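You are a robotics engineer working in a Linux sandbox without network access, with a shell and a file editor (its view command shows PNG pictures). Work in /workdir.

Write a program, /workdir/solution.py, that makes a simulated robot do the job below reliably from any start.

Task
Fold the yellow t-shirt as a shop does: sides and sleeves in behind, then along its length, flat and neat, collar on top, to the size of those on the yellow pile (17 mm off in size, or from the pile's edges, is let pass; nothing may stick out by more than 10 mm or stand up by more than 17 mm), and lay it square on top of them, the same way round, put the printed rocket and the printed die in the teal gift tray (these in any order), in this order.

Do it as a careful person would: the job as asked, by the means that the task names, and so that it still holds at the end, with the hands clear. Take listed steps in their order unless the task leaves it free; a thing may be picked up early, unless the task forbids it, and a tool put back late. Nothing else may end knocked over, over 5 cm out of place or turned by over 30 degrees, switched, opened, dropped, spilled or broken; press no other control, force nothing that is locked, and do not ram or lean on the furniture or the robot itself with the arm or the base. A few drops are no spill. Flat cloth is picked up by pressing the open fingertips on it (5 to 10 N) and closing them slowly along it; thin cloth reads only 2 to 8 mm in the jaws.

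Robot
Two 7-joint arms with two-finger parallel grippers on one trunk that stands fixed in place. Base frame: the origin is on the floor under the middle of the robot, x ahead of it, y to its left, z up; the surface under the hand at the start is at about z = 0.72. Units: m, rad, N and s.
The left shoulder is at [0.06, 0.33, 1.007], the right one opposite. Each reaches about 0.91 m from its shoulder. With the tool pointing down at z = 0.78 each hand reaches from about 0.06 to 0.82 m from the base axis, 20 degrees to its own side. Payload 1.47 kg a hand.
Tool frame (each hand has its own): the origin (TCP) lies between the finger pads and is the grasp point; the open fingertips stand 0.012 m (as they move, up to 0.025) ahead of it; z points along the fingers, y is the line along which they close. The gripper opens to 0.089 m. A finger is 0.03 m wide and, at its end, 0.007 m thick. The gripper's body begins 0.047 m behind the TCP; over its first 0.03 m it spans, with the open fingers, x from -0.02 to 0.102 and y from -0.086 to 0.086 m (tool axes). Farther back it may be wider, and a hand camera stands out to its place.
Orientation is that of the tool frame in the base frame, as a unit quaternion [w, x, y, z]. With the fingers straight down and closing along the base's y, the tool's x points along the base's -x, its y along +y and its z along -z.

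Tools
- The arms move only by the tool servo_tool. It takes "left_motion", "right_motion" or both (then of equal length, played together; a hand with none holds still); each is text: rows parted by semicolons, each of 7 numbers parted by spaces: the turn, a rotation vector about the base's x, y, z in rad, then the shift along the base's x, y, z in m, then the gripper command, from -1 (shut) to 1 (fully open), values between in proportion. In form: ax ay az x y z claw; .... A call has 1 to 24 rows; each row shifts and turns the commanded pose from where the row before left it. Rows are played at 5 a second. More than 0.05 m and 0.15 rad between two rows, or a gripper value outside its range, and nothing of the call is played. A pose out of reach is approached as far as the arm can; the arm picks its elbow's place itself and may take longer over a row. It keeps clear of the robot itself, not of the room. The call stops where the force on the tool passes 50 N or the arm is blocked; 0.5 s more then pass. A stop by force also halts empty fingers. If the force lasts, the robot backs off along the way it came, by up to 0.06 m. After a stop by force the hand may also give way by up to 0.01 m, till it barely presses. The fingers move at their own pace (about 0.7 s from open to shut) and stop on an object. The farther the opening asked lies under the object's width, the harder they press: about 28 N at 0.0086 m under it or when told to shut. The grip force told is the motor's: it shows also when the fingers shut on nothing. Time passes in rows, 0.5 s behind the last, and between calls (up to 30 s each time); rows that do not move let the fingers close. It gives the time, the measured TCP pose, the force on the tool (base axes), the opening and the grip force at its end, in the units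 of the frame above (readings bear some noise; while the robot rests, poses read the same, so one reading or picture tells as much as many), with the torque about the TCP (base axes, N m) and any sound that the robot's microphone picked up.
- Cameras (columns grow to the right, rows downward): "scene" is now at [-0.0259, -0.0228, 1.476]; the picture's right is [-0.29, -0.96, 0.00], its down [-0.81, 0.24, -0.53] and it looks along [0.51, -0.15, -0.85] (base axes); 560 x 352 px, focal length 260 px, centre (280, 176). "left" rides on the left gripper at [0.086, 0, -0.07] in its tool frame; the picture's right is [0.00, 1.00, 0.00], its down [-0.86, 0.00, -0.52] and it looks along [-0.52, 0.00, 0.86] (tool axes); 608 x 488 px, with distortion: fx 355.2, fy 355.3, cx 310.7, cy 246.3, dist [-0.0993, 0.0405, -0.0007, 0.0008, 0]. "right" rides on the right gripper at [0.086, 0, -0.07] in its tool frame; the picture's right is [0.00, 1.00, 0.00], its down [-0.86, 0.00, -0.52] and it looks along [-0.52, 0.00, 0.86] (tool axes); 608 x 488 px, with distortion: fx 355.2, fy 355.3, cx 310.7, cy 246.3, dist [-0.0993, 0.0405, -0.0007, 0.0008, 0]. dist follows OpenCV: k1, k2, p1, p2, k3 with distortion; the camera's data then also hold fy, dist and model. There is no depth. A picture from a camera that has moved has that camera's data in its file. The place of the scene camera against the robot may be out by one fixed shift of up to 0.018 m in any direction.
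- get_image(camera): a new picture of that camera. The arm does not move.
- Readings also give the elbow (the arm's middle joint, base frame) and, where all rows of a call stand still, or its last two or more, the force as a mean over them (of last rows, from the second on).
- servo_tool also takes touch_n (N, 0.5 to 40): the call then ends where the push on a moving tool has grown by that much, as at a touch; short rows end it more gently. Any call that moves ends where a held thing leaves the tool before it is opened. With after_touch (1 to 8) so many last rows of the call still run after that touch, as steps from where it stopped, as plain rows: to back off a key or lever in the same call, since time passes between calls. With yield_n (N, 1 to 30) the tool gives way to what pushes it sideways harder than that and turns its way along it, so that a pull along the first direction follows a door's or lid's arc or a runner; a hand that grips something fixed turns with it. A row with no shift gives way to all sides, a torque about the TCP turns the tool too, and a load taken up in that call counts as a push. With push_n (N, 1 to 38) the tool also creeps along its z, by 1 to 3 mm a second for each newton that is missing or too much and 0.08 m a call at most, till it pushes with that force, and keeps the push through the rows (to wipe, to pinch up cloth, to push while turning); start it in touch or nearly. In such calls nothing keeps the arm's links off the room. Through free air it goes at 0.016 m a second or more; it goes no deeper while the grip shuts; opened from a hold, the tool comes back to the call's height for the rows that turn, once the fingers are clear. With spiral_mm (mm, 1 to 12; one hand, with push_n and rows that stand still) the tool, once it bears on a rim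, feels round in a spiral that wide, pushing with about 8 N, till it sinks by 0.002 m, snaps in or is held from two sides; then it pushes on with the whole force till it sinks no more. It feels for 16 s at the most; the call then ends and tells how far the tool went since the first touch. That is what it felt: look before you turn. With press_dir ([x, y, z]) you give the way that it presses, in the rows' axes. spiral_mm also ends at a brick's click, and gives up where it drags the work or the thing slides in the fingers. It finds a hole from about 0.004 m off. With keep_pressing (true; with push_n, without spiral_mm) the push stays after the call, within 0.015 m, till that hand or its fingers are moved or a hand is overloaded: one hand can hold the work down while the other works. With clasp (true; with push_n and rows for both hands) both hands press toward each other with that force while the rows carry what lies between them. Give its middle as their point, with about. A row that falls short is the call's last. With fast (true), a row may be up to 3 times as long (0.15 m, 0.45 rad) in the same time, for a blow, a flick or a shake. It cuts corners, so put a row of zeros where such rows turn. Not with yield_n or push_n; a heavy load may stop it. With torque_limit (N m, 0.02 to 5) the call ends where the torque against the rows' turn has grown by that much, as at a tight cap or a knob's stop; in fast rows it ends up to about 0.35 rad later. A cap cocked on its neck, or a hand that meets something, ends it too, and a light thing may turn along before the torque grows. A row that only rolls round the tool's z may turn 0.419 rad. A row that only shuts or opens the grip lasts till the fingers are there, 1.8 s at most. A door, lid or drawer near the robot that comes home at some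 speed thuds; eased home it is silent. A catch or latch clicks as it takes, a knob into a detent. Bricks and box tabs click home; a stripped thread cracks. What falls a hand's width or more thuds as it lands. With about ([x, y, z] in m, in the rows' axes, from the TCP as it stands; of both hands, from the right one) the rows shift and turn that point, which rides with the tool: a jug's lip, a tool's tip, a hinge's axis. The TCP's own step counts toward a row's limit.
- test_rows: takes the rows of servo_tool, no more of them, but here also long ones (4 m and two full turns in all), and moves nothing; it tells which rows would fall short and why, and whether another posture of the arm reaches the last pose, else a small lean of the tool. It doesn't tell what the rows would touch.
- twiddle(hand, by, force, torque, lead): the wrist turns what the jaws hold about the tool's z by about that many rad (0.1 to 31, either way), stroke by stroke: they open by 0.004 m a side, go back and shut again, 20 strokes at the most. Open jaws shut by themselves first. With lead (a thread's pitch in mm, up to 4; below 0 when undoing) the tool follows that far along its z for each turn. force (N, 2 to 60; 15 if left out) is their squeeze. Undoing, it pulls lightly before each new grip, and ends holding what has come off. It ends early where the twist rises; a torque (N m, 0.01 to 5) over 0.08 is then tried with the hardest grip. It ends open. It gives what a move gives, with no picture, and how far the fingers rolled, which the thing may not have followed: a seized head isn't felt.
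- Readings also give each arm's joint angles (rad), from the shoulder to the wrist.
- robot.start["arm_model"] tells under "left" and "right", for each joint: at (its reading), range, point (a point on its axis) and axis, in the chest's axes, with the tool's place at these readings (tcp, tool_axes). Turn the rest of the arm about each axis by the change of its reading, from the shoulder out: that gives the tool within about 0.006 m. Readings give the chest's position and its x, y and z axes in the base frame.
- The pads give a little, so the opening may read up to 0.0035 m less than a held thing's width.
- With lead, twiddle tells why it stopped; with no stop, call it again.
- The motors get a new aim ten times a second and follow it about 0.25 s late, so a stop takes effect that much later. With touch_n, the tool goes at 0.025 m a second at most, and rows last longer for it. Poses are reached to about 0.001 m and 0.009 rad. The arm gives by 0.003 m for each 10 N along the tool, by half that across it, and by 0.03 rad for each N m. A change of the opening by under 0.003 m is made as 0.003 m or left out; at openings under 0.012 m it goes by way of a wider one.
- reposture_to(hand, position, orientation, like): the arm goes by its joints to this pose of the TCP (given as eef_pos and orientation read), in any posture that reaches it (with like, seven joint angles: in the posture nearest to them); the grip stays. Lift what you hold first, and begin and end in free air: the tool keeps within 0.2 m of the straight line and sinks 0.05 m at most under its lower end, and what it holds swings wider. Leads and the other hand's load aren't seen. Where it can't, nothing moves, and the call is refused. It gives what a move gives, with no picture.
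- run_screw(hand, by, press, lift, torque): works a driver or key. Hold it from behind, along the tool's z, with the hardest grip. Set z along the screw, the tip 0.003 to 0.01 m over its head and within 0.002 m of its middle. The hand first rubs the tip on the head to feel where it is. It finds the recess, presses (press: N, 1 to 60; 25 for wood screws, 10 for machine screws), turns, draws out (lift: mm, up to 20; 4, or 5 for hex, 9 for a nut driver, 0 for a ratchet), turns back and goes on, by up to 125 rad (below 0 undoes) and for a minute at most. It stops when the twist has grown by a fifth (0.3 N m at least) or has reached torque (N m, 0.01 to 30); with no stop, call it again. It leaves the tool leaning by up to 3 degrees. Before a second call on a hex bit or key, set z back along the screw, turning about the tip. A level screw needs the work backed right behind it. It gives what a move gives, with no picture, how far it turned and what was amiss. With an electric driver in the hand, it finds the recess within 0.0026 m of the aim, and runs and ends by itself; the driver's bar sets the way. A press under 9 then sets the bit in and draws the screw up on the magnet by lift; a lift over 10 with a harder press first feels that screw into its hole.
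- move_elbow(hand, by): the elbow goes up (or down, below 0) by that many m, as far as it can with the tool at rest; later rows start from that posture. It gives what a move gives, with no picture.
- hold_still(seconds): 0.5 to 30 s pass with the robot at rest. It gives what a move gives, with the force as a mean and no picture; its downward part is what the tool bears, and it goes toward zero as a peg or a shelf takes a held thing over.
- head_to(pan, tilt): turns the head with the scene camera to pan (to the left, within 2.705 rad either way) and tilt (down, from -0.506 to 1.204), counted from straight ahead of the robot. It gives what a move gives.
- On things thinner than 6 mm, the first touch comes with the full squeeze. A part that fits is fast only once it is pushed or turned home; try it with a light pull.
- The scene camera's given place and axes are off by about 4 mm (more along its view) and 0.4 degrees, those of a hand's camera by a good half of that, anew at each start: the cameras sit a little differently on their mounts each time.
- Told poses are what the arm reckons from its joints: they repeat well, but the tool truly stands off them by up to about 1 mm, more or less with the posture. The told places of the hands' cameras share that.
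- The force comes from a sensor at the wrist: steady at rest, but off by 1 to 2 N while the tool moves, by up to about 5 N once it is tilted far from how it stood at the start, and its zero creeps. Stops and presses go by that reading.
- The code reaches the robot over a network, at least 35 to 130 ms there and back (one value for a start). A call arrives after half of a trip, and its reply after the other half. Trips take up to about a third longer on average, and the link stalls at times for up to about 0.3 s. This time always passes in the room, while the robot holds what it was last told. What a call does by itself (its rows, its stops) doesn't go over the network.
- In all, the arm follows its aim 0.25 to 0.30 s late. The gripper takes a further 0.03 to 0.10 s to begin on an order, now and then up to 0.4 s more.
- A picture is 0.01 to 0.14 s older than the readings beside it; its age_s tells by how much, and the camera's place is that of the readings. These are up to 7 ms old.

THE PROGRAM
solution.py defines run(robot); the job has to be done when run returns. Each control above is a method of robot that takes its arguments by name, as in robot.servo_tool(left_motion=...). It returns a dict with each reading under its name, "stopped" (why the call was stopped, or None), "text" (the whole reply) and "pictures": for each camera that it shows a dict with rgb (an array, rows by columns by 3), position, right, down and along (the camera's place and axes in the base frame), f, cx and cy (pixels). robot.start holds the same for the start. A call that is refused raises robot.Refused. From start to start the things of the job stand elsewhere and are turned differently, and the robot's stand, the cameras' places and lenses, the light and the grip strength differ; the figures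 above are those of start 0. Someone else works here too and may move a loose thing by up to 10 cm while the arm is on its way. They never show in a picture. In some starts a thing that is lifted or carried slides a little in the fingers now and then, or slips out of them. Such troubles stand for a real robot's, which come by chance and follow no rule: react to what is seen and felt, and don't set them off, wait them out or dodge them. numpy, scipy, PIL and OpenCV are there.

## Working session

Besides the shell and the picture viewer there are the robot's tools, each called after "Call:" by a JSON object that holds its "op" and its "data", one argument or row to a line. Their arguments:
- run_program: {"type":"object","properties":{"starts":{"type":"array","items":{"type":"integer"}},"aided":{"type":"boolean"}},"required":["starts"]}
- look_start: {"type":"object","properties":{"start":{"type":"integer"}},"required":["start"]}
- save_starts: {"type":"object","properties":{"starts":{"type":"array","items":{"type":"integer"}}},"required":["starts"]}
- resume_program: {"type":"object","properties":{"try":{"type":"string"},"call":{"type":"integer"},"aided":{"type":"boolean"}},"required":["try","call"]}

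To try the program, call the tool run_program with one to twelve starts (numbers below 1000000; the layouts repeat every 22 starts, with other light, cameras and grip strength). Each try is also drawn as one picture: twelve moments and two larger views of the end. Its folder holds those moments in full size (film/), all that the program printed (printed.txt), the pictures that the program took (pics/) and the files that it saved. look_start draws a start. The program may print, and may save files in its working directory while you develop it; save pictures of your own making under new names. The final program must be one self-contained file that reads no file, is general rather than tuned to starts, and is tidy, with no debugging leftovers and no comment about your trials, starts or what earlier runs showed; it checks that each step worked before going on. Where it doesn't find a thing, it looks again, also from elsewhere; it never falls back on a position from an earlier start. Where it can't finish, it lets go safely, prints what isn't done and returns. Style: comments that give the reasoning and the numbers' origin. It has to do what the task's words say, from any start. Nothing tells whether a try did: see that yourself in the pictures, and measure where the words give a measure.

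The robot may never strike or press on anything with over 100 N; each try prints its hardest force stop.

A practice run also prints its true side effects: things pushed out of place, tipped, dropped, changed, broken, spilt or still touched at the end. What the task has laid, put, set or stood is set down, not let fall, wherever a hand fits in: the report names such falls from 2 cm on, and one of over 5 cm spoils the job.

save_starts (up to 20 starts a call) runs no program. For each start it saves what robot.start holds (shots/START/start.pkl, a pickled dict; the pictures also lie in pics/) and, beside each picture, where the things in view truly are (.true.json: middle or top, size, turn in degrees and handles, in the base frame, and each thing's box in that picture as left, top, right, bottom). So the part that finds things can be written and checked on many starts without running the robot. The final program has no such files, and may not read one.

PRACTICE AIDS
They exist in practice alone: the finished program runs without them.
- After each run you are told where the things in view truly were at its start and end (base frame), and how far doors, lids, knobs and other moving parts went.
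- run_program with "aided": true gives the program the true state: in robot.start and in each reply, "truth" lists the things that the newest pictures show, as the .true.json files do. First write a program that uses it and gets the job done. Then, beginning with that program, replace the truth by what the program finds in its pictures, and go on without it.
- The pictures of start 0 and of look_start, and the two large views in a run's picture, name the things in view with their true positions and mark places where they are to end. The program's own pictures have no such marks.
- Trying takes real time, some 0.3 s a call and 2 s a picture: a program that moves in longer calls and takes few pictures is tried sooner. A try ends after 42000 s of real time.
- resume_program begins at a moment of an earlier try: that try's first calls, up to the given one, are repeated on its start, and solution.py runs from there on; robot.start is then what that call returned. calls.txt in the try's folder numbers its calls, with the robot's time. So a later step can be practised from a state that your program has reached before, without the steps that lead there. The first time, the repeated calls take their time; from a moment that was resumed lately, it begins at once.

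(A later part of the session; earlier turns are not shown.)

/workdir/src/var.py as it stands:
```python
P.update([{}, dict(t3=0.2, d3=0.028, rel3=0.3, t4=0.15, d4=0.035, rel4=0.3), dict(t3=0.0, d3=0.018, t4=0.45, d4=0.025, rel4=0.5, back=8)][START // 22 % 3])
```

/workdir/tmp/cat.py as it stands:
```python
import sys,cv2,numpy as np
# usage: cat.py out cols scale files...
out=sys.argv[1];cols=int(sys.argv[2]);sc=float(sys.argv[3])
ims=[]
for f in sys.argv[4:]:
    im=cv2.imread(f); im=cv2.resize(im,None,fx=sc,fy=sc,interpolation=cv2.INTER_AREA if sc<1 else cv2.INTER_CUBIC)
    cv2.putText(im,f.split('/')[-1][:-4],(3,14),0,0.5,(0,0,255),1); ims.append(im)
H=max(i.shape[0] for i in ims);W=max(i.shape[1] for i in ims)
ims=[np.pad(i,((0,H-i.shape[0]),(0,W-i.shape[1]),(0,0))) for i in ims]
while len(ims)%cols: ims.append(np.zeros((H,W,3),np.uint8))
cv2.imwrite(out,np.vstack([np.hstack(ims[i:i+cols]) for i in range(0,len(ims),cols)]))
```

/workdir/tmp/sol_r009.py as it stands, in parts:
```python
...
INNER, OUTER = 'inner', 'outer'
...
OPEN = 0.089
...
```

```bash
cd /workdir
for s in 25 18 26 53; do echo == $s; grep -E "o=0.00[1-9]" runs/011_start$s/log.txt | grep -oE "o=[0-9.]+ g=[0-9.]+" | sed 's/o=0.00//; s/ g=/:/' | tr '\n' ' '; echo; done; grep -n "fold_in_length.pinch" -A2 runs/011_start25/log.txt | head -20 | cut -c1-130; python3 tmp/cat.py tmp/o.png 4 0.6 runs/011_start{51,41,18,60,2,11}/p0[12]*.png
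```

```text
== 25
41:10.9 41:10.8 41:10.5 41:9.7 35:9.9 41:10.5 35:10.0 35:10.1 35:9.4 19:27.5 27:13.1 19:28.1 27:12.4 19:28.1 27:12.8 27:3.5 35:5.6 27:2.7 35:4.1 27:3.2 35:4.6 
== 18
41:20.8 43:12.7 41:20.8 43:12.8 36:20.8 41:21.0 36:21.2 41:20.4 36:4.2 24:6.7 32:4.1 24:6.4 32:4.0 24:5.8 36:20.5 36:20.8 32:21.2 36:21.3 32:20.7 36:20.7 32:20.7 36:20.7 32:21.4 36:21.5 84:20.8 8:19.5 84:20.9 76:19.0 71:19.3 71:18.0 71:19.6 71:17.8 
== 26
36:27.9 36:27.9 36:28.0 32:28.3 32:27.8 36:28.2 32:28.2 36:28.3 32:28.2 29:12.0 32:7.7 29:12.2 29:7.5 29:12.2 29:7.8 36:6.8 4:8.8 29:5.0 29:6.1 29:5.1 25:5.4 29:5.4 25:6.0 29:5.4 25:5.0 76:13.7 68:22.2 72:13.9 68:21.8 68:11.9 65:20.6 68:11.9 65:21.0 
== 53
41:27.8 41:27.3 41:27.9 35:27.9 35:28.4 41:27.7 35:28.2 41:28.6 35:27.8 23:10.8 29:12.1 23:11.1 29:11.9 23:11.4 29:12.5 23:27.8 2:27.4 2:27.5 32:26.2 29:26.6 29:26.9 29:28.0 29:27.7 29:28.0 
105: 81.1 1465 shirt_onto_pile.fold_in_length.pinch n=2
106-      i [ 0.447  0.016  0.008  3.321  0.034 -0.196] F=[0.0, 0.1, 0.5] o=0.0397 g=0.0
107-      o [ 0.295 -0.001  0.008  0.181  0.036 -0.2  ] F=[-0.6, -0.2, 0.3] o=0.0405 g=0.0
108: 82.2 1499 shirt_onto_pile.fold_in_length.pinch n=2
109-      i [ 0.447  0.016  0.005  3.321  0.036 -0.194] F=[-1.3, -1.4, 4.1] o=0.0397 g=0.7
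110-      o [ 0.295 -0.001  0.005  0.181  0.036 -0.196] F=[-1.3, -0.4, 4.2] o=0.0405 g=0.3
111: 84.0 1574 shirt_onto_pile.fold_in_length.pinch n=6
112-      i [ 0.451 -0.005  0.002  3.321  0.044 -0.199] F=[-1.4, -2.3, 8.2] o=0.0027 g=3.5
113-      o [ 0.299 -0.02   0.004  0.179  0.038 -0.196] F=[-0.5, -1.4, 4.2] o=0.0035 g=5.6
114: 85.1 1617 shirt_onto_pile.fold_in_length.pinch n=2
115-      i [ 0.449 -0.005  0.023  3.321  0.042 -0.197] F=[-0.2, 0.2, 0.2] o=0.0027 g=2.7
116-      o [ 0.299 -0.022  0.026  0.179  0.036 -0.196] F=[-0.3, -0.1, 0.0] o=0.0035 g=4.1
117: 86.1 1657 shirt_onto_pile.fold_in_length.pinch n=2
118-      i [ 0.45  -0.005  0.006  3.321  0.042 -0.197] F=[0.1, -0.1, 0.2] o=0.0027 g=3.2
119-      o [ 0.299 -0.022  0.01   0.179  0.036 -0.196] F=[-0.1, -0.6, 0.2] o=0.0035 g=4.6
120: 87.8 1703 shirt_onto_pile.fold_in_length.pinch.let_go n=5
121-      i [ 0.444  0.029  0.027  3.319  0.042 -0.199] F=[0.3, 0.8, 0.1] o=0.0251 g=0.0
122-      o [ 0.294  0.001  0.024  0.179  0.034 -0.198] F=[-0.6, -0.1, -0.1] o=0.0248 g=0.1 
--
124: 88.6 1707 shirt_onto_pile.fold_in_length.pinch.let_go n=1
```

View /workdir/tmp/o.png

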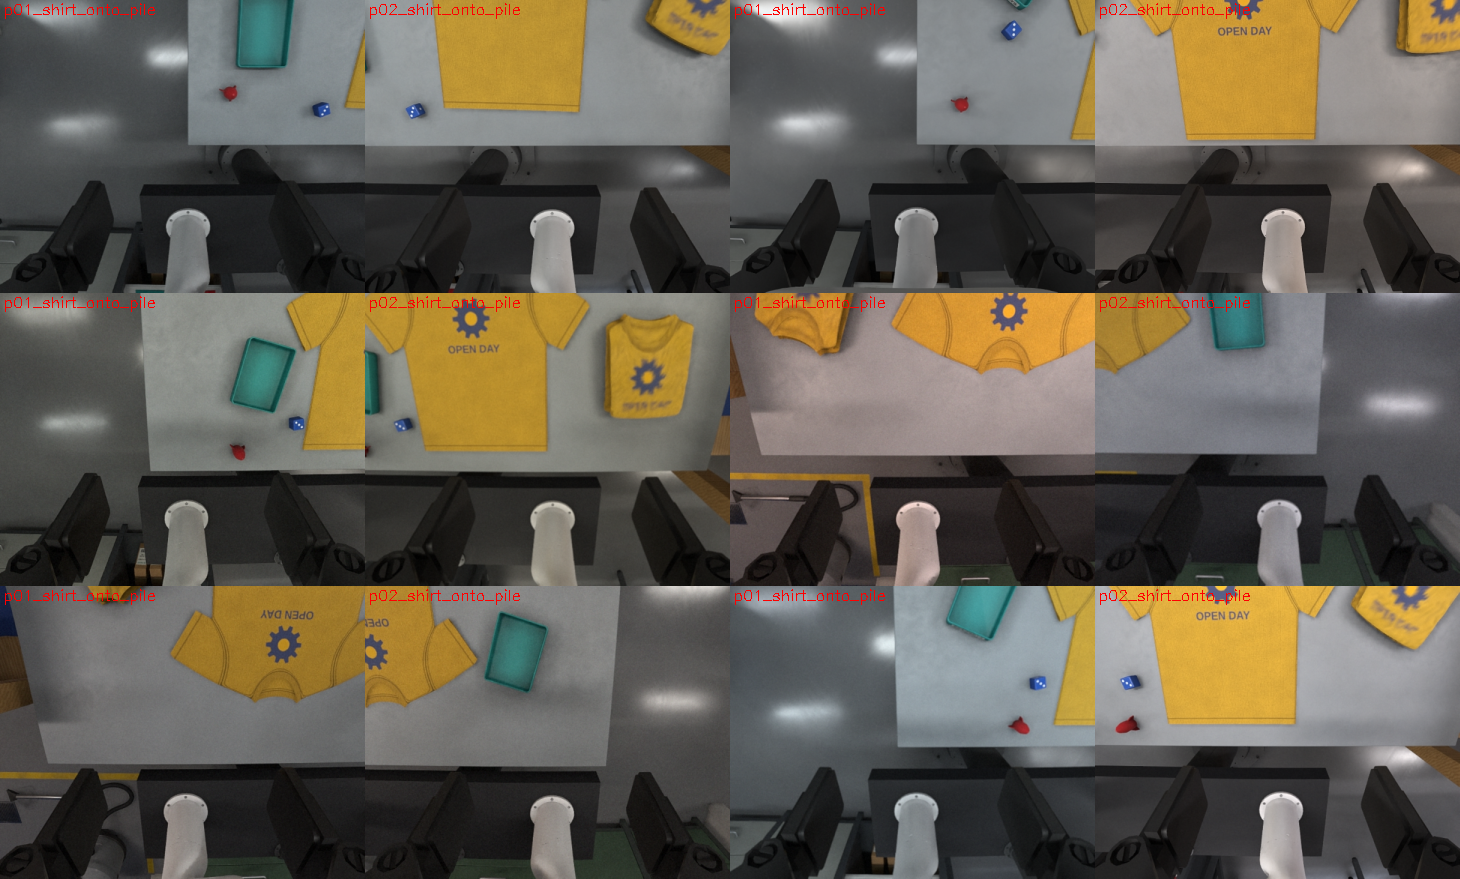

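```bash
cd /workdir && cat mk.sh && wc -l src/*.py && cat src/a_rig.py
```

```text
#!/bin/bash
cd /workdir; cat src/a_rig.py src/b_vision.py src/c_steps.py src/harness.py src/var.py > solution.py; python3 -m pyflakes solution.py 2>/dev/null || python3 -m py_compile solution.py
  260 src/a_rig.py
  202 src/b_vision.py
  634 src/c_steps.py
   50 src/dry.py
   47 src/harness.py
    1 src/var.py
 1194 total
"""Fold the yellow t-shirt, lay it on the yellow pile, put the rocket and the die in the tray.

Limp cloth stays flat only while two hands keep an edge of it taut, so every fold is two-handed:
  1. The shirt lies face up. Both hands lift it by one side's fold line and lay it down on its
     face, across the robot's front: that turns it over and makes the first side fold at once.
  2. The other side and its sleeve are turned over the back.
  3. The inner end is turned over onto the outer end.
  4. Only one arm reaches the pile, so that arm draws it nearer. Both hands lay the shirt on it,
     and the pile is pushed back to where it stood.
  5. The rocket and the die are set in the tray.

All places are given as if the pile stood on the robot's right; Rig mirrors them when it doesn't.
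The OUTER hand is the one on the pile's side. Heights count from the table top. Units: m, rad, N.
"""
import cv2
import numpy as np
from scipy.spatial.transform import Rotation

PI = np.pi
INNER, OUTER = 'inner', 'outer'
HANDS = (INNER, OUTER)

# From the robot's description.
TABLE_Z = 0.72
OPEN = 0.089
SHOULDER = {INNER: np.array([0.06, 0.33]), OUTER: np.array([0.06, -0.33])}
SHOULDER_HEIGHT = 1.007 - TABLE_Z
TIP_NARROW, TIP_WIDE = 0.024, 0.012     # fingertips ahead of the TCP, jaws narrow and wide open
CAMERA_ON_TOOL = (0.086, 0.0, -0.07)
TOOL_DOWN = Rotation.from_quat([0, 1, 0, 0])
# From arm_model: the wrist lies 0.271 behind the fingertips and 0.076 aside, and upper arm and
# forearm add up to 0.648. The arm is kept a little short of stretched, and not tightly folded.
WRIST_BEHIND, WRIST_ASIDE = 0.271, 0.076
WRIST_FARTHEST, WRIST_NEAREST = 0.633, 0.21


class Trouble(Exception):
    """A step didn't work."""


def vec(*values):
    return np.array(values, float)


def unit(angle):
    return vec(np.cos(angle), np.sin(angle))


def azimuth(v):
    return float(np.arctan2(v[1], v[0]))


def wrap(angle):
    return (angle + PI) % (2 * PI) - PI


def left_of(v):
    return vec(-v[1], v[0])


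def norm(v):
    return float(np.linalg.norm(v))


# ------------------------------------------------------------------------------------ poses
# A pose is [x, y, height, yaw, lean x, lean y, gap] of the fingertips. At yaw 0 the hand's camera
# is on the robot's side; the lean is the angle by which the fingers point off the vertical.

def pose(xy, height, yaw, lean=(0, 0), gap=0.0):
    return vec(xy[0], xy[1], height, yaw, lean[0], lean[1], gap)


def shifted(q, by=(0, 0), up=0.0, height=None, turn=0.0, lean=None, gap=None):
    return pose(q[:2] + by, q[2] + up if height is None else height, q[3] + turn,
                q[4:6] if lean is None else lean, q[6] if gap is None else gap)


def rotation_of(q):
    return Rotation.from_rotvec([q[5], -q[4], 0]) * Rotation.from_rotvec([0, 0, q[3]]) * TOOL_DOWN


def tcp_of(q):
    return vec(q[0], q[1], q[2] + TABLE_Z) - TIP_NARROW * rotation_of(q).apply([0, 0, 1])


def yaw_for(hand, xy, camera_azimuth):
    """The yaw that puts the camera that way, on the branch that the last joint can reach.

    That joint is at its stop when the camera is under the forearm. The forearm comes in a little
    from the outside (0.45 rad, by the start's joint angles), as the elbow stands out.
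    """
    middle = azimuth(xy - SHOULDER[hand]) + (PI - 0.45) * (1 if hand == INNER else -1)
    return middle + wrap(camera_azimuth - PI - middle)


def wrist_distance(hand, q):
    tool = rotation_of(q).apply([0, 0, 1])
    arm = vec(*(q[:2] - SHOULDER[hand]), q[2] - SHOULDER_HEIGHT) - WRIST_BEHIND * tool
    aside = vec(arm[0], arm[1], 0)
    aside -= tool * (aside @ tool)
    return norm(arm - WRIST_ASIDE * aside / norm(aside))


def within_reach(hand, q, way=None):
    """The pose, leaning just enough (along `way`, else from the shoulder) for the arm to get there."""
    outward = unit(azimuth(q[:2] - SHOULDER[hand]))
    way = outward if way is None else way * np.sign(way @ outward)
    for _ in range(35):
        distance = wrist_distance(hand, q)
        if WRIST_NEAREST <= distance <= WRIST_FARTHEST:
            break
        q = shifted(q, lean=q[4:6] + way * (0.02 if distance > WRIST_FARTHEST else -0.02))
    return q


def camera_pose(hand, xy, height, heading=0.0, tilt=0.35):
    """The pose that holds the camera over xy. Tilted 0.35, the part of its picture that is clear
    of the fingers lies evenly about the vertical."""
    q = pose(xy, 0, yaw_for(hand, xy, heading), tilt * unit(heading), OPEN)
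    q[:3] = vec(xy[0], xy[1], height) - rotation_of(q).apply(CAMERA_ON_TOOL - vec(0, 0, TIP_NARROW))
    return q


class Rig:
    """The robot, seen in the mirrored frame and moved by poses."""

    def __init__(self, robot):
        self.robot, self.reading = robot, robot.start
        self.aim = {}
        self.set_mirror(1)

    def set_mirror(self, mirror):
        self.mirror = vec(1, mirror, 1)
        self.side = dict(zip(HANDS, ('left', 'right')[::mirror]))
        for hand in HANDS:
            self.aim[hand] = self.measured(hand, min(OPEN, self.read(hand, 'opening')))

    def read(self, hand, name):
        return self.reading[f'{self.side[hand]}_{name}']

    def measured(self, hand, gap=0.0):
        w, *axis = self.read(hand, 'orientation')
        rotation = Rotation.from_quat([*(vec(*axis) * self.mirror * self.mirror[1]), w])
        tool = rotation.apply([0, 0, 1])
        tips = vec(*self.read(hand, 'eef_pos')) * self.mirror + TIP_NARROW * tool
        lean = unit(azimuth(tool)) * np.arctan2(norm(tool[:2]), -tool[2])
        yaw = (Rotation.from_rotvec([-lean[1], lean[0], 0]) * rotation * TOOL_DOWN.inv()).as_rotvec()[2]
        # The last joint tells how many whole turns belong to the yaw.
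        rolled = (self.read(hand, 'joint angles')[6] + PI) * (1 if hand == INNER else -1)
        about = azimuth(tips[:2] - SHOULDER[hand]) + rolled
        return pose(tips, tips[2] - TABLE_Z, about + wrap(yaw - about), lean, gap)

    def aim_at_measured(self, *hands):
        for hand in hands:
            self.aim[hand] = self.measured(hand, self.aim[hand][6])
            # A pressing hand is held above its aim: by arm and pads, 0.5 mm for each newton.
            self.aim[hand][2] -= 0.0005 * max(0.0, self.read(hand, 'contact_force')[2])

    def holds(self, hand):
        """Empty jaws shut to nothing; the thinnest pinch of cloth reads 2 mm."""
        return self.read(hand, 'opening') > 0.001 and self.read(hand, 'grasp_force') > 3

    def _rows(self, paths):
        rows = {}
        for hand, path in paths.items():
            lines = []
            for a, b in zip([self.aim[hand]] + path, path):
                turn = (rotation_of(b) * rotation_of(a).inv()).as_rotvec() * self.mirror * self.mirror[1]
                shift = (tcp_of(b) - tcp_of(a)) * self.mirror
                lines.append(' '.join(f'{v:.5f}' for v in (*turn, *shift, 2 * b[6] / OPEN - 1)))
            rows[f'{self.side[hand]}_motion'] = '; '.join(lines)
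        return rows

    def _fill_in(self, paths, step, rows):
        """Cuts the way to each next pose into rows short enough for servo_tool (0.05 m, 0.15 rad)."""
        filled = {hand: [] for hand in paths}
        at = {hand: self.aim[hand] for hand in paths}
        for poses in zip(*paths.values()):
            count = rows
            for hand, q in zip(paths, poses):
                count = max(count, norm(tcp_of(q) - tcp_of(at[hand])) / step, norm((q - at[hand])[3:6]) / 0.13)
            count = int(np.ceil(count - 1e-6))
            for hand, q in zip(paths, poses):
                filled[hand] += [at[hand] + (q - at[hand]) * i / count for i in range(1, count + 1)]
                at[hand] = q
        return filled

    def reaches(self, paths):
        """Whether the arms get through these poses, clear of each other."""
        try:
            return 'fall short' not in self.robot.test_rows(**self._rows(paths))['text']
        except self.robot.Refused:
            return False

    def move(self, paths, step=0.045, rows=1, **options):
        """Takes each hand through its pose or list of poses. With touch_n, tells whether it touched."""
        paths = {hand: path if isinstance(path, list) else [path] for hand, path in paths.items()}
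        left, setbacks = self._fill_in(paths, step, rows), 0
        while any(left.values()):
            part = {hand: path[:24] for hand, path in left.items()}
            self.reading = self.robot.servo_tool(**self._rows(part), **options)
            self.aim.update({hand: path[-1] for hand, path in part.items()})
            stopped = self.reading['stopped'] or ''
            size = 2 if 'push_n' in options else 3      # a pushing hand finds its own height
            off = max(norm((self.measured(hand) - self.aim[hand])[:size]) for hand in part)
            if stopped or off > 0.008 or 'push_n' in options:
                self.aim_at_measured(*part)
            if 'as much as was asked' in stopped:
                return True
            if stopped and 'left the tool' not in stopped:
                raise Trouble(stopped)
            if not stopped and (off <= 0.008 or ('push_n' in options and off <= 0.02)):
                left = {hand: path[24:] for hand, path in left.items()}
                if 'push_n' in options:
                    left = {hand: [shifted(q, height=self.aim[hand][2]) for q in path]
                            for hand, path in left.items()}
                continue
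            # The call ended early: go on from the row after the one where the hands are.
            setbacks += 1
            if setbacks > 4:
                raise Trouble('an arm cannot get where it is needed')
            gaps = sum(np.linalg.norm((np.array(path) - self.aim[hand])[:, :6] * [1, 1, 1, .2, .2, .2], axis=1)
                       for hand, path in part.items())
            onward = int(np.argmin(gaps)) + setbacks
            left = self._fill_in({hand: path[min(onward, len(path) - 1):] for hand, path in left.items()}, step, 1)
        return False

    def picture(self, hand):
        shot = dict(self.robot.get_image(camera=self.side[hand])['pictures'][self.side[hand]])
        for name in ('position', 'right', 'down', 'along'):
            shot[name] = vec(*shot[name]) * self.mirror
        return shot

    def rise(self, *hands, to=0.13):
        low = {hand: within_reach(hand, shifted(self.aim[hand], height=to))
               for hand in hands if self.aim[hand][2] < to - 0.01}
        if low:
            self.move(low)

    def travel(self, goals):
        """Goes to the goals over everything on the table; the tallest thing there is 0.08 high."""
        self.rise(*goals)
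        paths = {}
        for hand, goal in goals.items():
            goal = shifted(goal, height=max(goal[2], 0.13))
            paths[hand] = [within_reach(hand, self.aim[hand] + (goal - self.aim[hand]) * part)
                           for part in (0.5, 1.0)]
        self.move(paths)
        self.aim_at_measured(*goals)

    def parked(self, hand):
        xy = SHOULDER[hand] + vec(0.40, 0.0)
        return pose(xy, 0.22, yaw_for(hand, xy, 0.0), gap=self.aim[hand][6])

    def look(self, xy, height, hand=OUTER, heading=0.0, tilt=0.35):
        """A picture from above xy, with the other hand out of the way."""
        other = INNER if hand == OUTER else OUTER
        self.travel({hand: camera_pose(hand, xy, height, heading, tilt), other: self.parked(other)})
        return self.picture(hand)
```

```bash
cd /workdir && cat src/b_vision.py
```

```text
# ----------------------------------------------------------------------------------- seeing

def camera_matrix(shot):
    return np.array([[shot['f'], 0, shot['cx']], [0, shot.get('fy', shot['f']), shot['cy']], [0, 0, 1]], float)


def to_table(shot, pixels, height):
    """Where the rays of these pixels meet the level plane at that height."""
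    rays = cv2.undistortPoints(np.asarray(pixels, float).reshape(-1, 1, 2), camera_matrix(shot),
                               vec(*shot['dist']))[:, 0]
    rays = rays[:, :1] * shot['right'] + rays[:, 1:] * shot['down'] + shot['along']
    drop = TABLE_Z + height - shot['position'][2]
    return shot['position'][:2] + rays[:, :2] * drop / np.minimum(rays[:, 2:], -1e-3)


def to_pixels(shot, xy, height):
    """The pixels of points at that height; those far outside the lens's field land at -1."""
    offset = np.concatenate([xy, np.full_like(xy[..., :1], TABLE_Z + height)], -1) - shot['position']
    depth = np.maximum(offset @ shot['along'], 1e-3)
    x, y = offset @ shot['right'] / depth, offset @ shot['down'] / depth
    k1, k2, p1, p2, k3 = shot['dist']
    r2 = np.minimum(x * x + y * y, 2.0)
    radial = 1 + k1 * r2 + k2 * r2 ** 2 + k3 * r2 ** 3
    x, y = (x * radial + 2 * p1 * x * y + p2 * (r2 + 2 * x * x),
            y * radial + p1 * (r2 + 2 * y * y) + 2 * p2 * x * y)
    matrix = camera_matrix(shot)
    pixels = np.stack([matrix[0, 0] * x + matrix[0, 2], matrix[1, 1] * y + matrix[1, 2]], -1)
    return np.where(r2[..., None] < 2.0, pixels, -1).astype(np.float32)


def colours(shot):
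    """Masks by colour. The grey table gives the white balance; ratios make them blind to shade."""
    if 'colours' not in shot:
        rgb = cv2.GaussianBlur(shot['rgb'].astype(np.float32), (0, 0), 0.8) + 3
        greyish = (rgb.min(2) > 0.65 * rgb.max(2)) & (rgb.min(2) > 45)
        if greyish.mean() > 0.03:
            grey = np.median(rgb[greyish], axis=0)
            rgb *= grey.mean() / grey
        r, g, b = np.moveaxis(rgb, 2, 0)
        # The shirts have blue/green near 0.27 and wood near 0.5. Halfway to grey, 0.6, is where
        # a blurred edge truly lies, so the wider test counts next to the narrow one.
        warm = (g > 0.6 * r) & (g < 1.05 * r) & (r > 35)
        sure = cv2.morphologyEx((warm & (b < 0.42 * g)).astype(np.uint8), cv2.MORPH_OPEN, np.ones((3, 3)))
        masks = {'yellow': warm & (b < 0.6 * g) & (cv2.dilate(sure, np.ones((7, 7))) > 0),
                 'print': (b > 0.95 * r) & (b > 1.08 * g),
                 'rocket': (r > 1.9 * g) & (r > 1.9 * b) & (r > 25),
                 'die': (b > 1.6 * r) & (b > 1.35 * g) & (b > 25),
                 'tray': (g > 1.6 * r) & (b > 1.35 * r) & (b < 1.2 * g) & (g > 20),
                 'grey': rgb.min(2) > 0.75 * rgb.max(2)}
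        shot['colours'] = {name: mask.astype(np.uint8) for name, mask in masks.items()}
    return shot['colours']


def contours_of(mask, least=20):
    found = cv2.findContours(mask, cv2.RETR_EXTERNAL, cv2.CHAIN_APPROX_NONE)[0]
    return [contour[:, 0] for contour in found if len(contour) >= least]


def clear_of_fingers(shot):
    """The part of a hand camera's picture in which the wide open fingers never stand."""
    rows, columns = shot['rgb'].shape[:2]
    finger = vec((.20, .59), (.32, .59), (.35, .74), (.27, 1), (0, 1), (0, .87), (.11, .79))
    fingers = [(corners * (columns, rows)).astype(np.int32) for corners in (finger, (1.02, 0) + finger * (-1, 1))]
    return cv2.fillPoly(np.ones((rows, columns), np.uint8), fingers, 0)


def area_of(outline):
    return cv2.contourArea(outline.astype(np.float32))


def depth_inside(outline, xy):
    """How far the point lies inside the outline; below 0 outside."""
    return cv2.pointPolygonTest(outline.astype(np.float32), (float(xy[0]), float(xy[1])), True)


def yellow_outline(shot, near, height):
    """The outline, on the table, of the yellow thing at that place."""
    outlines = [to_table(shot, contour, height) for contour in contours_of(colours(shot)['yellow'], 150)]
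    best = max(outlines, key=lambda outline: depth_inside(outline, near), default=None)
    if best is None or depth_inside(best, near) < -0.08:
        raise Trouble('no yellow cloth is seen where it should lie')
    return best


def yellow_map(shots, height, cell=0.002):
    """The outlines of all that is yellow within the arms' reach, put together from several pictures."""
    corner = vec(0.12, -0.9)
    grid = np.stack(np.meshgrid(np.arange(corner[0], 1.02, cell), np.arange(corner[1], 0.9, cell)), -1)
    votes = np.zeros(grid.shape[:2], np.float32)
    for shot in shots:
        pixels = to_pixels(shot, grid, height)
        seen = cv2.remap(clear_of_fingers(shot), pixels, None, cv2.INTER_NEAREST)
        yellow = cv2.remap(colours(shot)['yellow'].astype(np.float32), pixels, None, cv2.INTER_LINEAR)
        # The steeper a view, the less the height of a thing shifts its outline.
        slant = np.linalg.norm(grid - shot['position'][:2], axis=-1)
        votes += seen * (yellow - 0.5) * np.exp(-(slant / 0.2) ** 2)
    mask = cv2.morphologyEx((votes > 0).astype(np.uint8), cv2.MORPH_OPEN, np.ones((3, 3)))
    return [corner + contour * cell for contour in contours_of(mask, 100)]


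def span(outline, way, at, half=0.005):
    """How far the outline goes back and forth along `way`, in the lane `at` to the left of it."""
    lane = outline[abs(outline @ left_of(way) - at) <= half] @ way
    if len(lane) < 2:
        raise Trouble('the cloth has not the shape that it should have')
    return float(lane.min()), float(lane.max())


def box_of(outline, way):
    """The least rectangle round the outline: middle, the axis nearest `way`, length, width."""
    angle = np.radians(cv2.minAreaRect((outline * 1000).astype(np.float32))[2])
    axis = max((unit(angle + i * PI / 2) for i in range(4)), key=lambda axis: axis @ way)
    s, t = outline @ axis, outline @ left_of(axis)
    middle = axis * (s.min() + s.max()) / 2 + left_of(axis) * (t.min() + t.max()) / 2
    return middle, axis, float(np.ptp(s)), float(np.ptp(t))


def shift_onto(points, outline, guess):
    """The shift that lays the points on the outline, and how far off they stay on average."""
    for _ in range(30):
        gaps = outline[None] - (points + guess)[:, None]
        nearest = gaps[np.arange(len(points)), np.linalg.norm(gaps, axis=2).argmin(1)]
        guess = guess + 1.5 * nearest.mean(0)
    return guess, float(np.linalg.norm(nearest, axis=1).mean())


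def rectangle(middle, axis, length, width):
    corners = [middle + axis * length * i / 2 + left_of(axis) * width * j / 2
               for i, j in ((1, 1), (-1, 1), (-1, -1), (1, -1), (1, 1))]
    return np.concatenate([np.linspace(a, b, 20, endpoint=False) for a, b in zip(corners, corners[1:])])


class FlatShirt:
    """The spread shirt. `axis` is its middle line, away from the robot, at `middle` to the left."""

    def __init__(self, outline):
        def lopsidedness(angle):
            axis = unit(angle)
            s, t = outline @ axis, outline @ left_of(axis)
            mirrored = np.stack([s, 2 * centre @ left_of(axis) - t], 1)[::4]
            gaps = np.linalg.norm(mirrored[:, None] - np.stack([s, t], 1)[None], axis=2)
            return float(gaps.min(1).mean())

        moments = cv2.moments((outline * 1000).astype(np.float32))
        centre = vec(moments['m10'], moments['m01']) / moments['m00'] / 1000
        angle = min(np.radians(np.arange(-45, 46, 3)), key=lopsidedness)
        angle = min(angle + np.radians(np.arange(-2, 2.1, 0.25)), key=lopsidedness)
        self.outline, self.centre, self.lopsided = outline, centre, lopsidedness(angle)
        self.axis = unit(angle)
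        self.inward = left_of(self.axis)
        self.middle = centre @ self.inward
        # The sleeves, where the shirt is widest, are nearer to the collar than to the hem.
        sleeve = outline[np.argmax(abs(outline @ self.inward - self.middle))]
        self.collar_far = bool((sleeve - centre) @ self.axis > 0)


class Pile:
    """A folded shirt or a pile of them from above; `collar` points from its fold to its collar."""

    def __init__(self, shot, near, height):
        self.outline = yellow_outline(shot, near, height)
        inside = np.zeros_like(colours(shot)['print'])
        cv2.fillPoly(inside, [np.round(to_pixels(shot, self.outline, height)).astype(np.int32)], 1)
        rows, columns = np.nonzero(cv2.erode(inside, np.ones((9, 9))) & colours(shot)['print'])
        if len(rows) < 100:
            raise Trouble('no print is seen on top of the pile')
        self.print = to_table(shot, np.stack([columns, rows], 1), height + 0.005).mean(0)
        # The neck leaves the collar's end bare, so the print lies toward the fold.
        middle = box_of(self.outline, unit(0))[0]
        self.middle, self.collar, self.length, self.width = box_of(self.outline, middle - self.print)


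# Height, and least and greatest area as seen from above, with room for slanting views.
THINGS = {'rocket': (0.062, 0.0003, 0.004), 'die': (0.028, 0.0004, 0.003), 'tray': (0.03, 0.008, 0.035)}


def sightings(shot, name):
    """The outlines of what has that thing's colour and size and stands on the grey table."""
    height, least, greatest = THINGS[name]
    masks = colours(shot)
    mask = cv2.morphologyEx(masks[name], cv2.MORPH_CLOSE, np.ones((3, 3)))
    clear = cv2.erode(clear_of_fingers(shot), np.ones((5, 5)), borderValue=0)
    found = []
    for contour in contours_of(mask):
        outline = to_table(shot, contour, height / 2)
        filled = cv2.fillPoly(np.zeros_like(mask), [cv2.convexHull(contour)], 1)
        ring = cv2.dilate(filled, np.ones((15, 15))) - cv2.dilate(filled, np.ones((7, 7)))
        x, y = outline.mean(0)
        if (least < area_of(cv2.convexHull(outline.astype(np.float32))) < greatest and 0.15 < x < 1.0
                and abs(y) < 0.7 and clear[contour[:, 1], contour[:, 0]].mean() > 0.8
                and max(masks['grey'][ring > 0].mean(), masks['tray'][ring > 0].mean()) > 0.45):
            found.append(outline)
    return found


def best_sighting(shots, name):
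    """The thing as seen from most nearly above it, or None."""
    seen = [(norm(outline.mean(0) - shot['position'][:2]), outline)
            for shot in shots for outline in sightings(shot, name)]
    return min(seen, key=lambda pair: pair[0])[1] if seen else None
```

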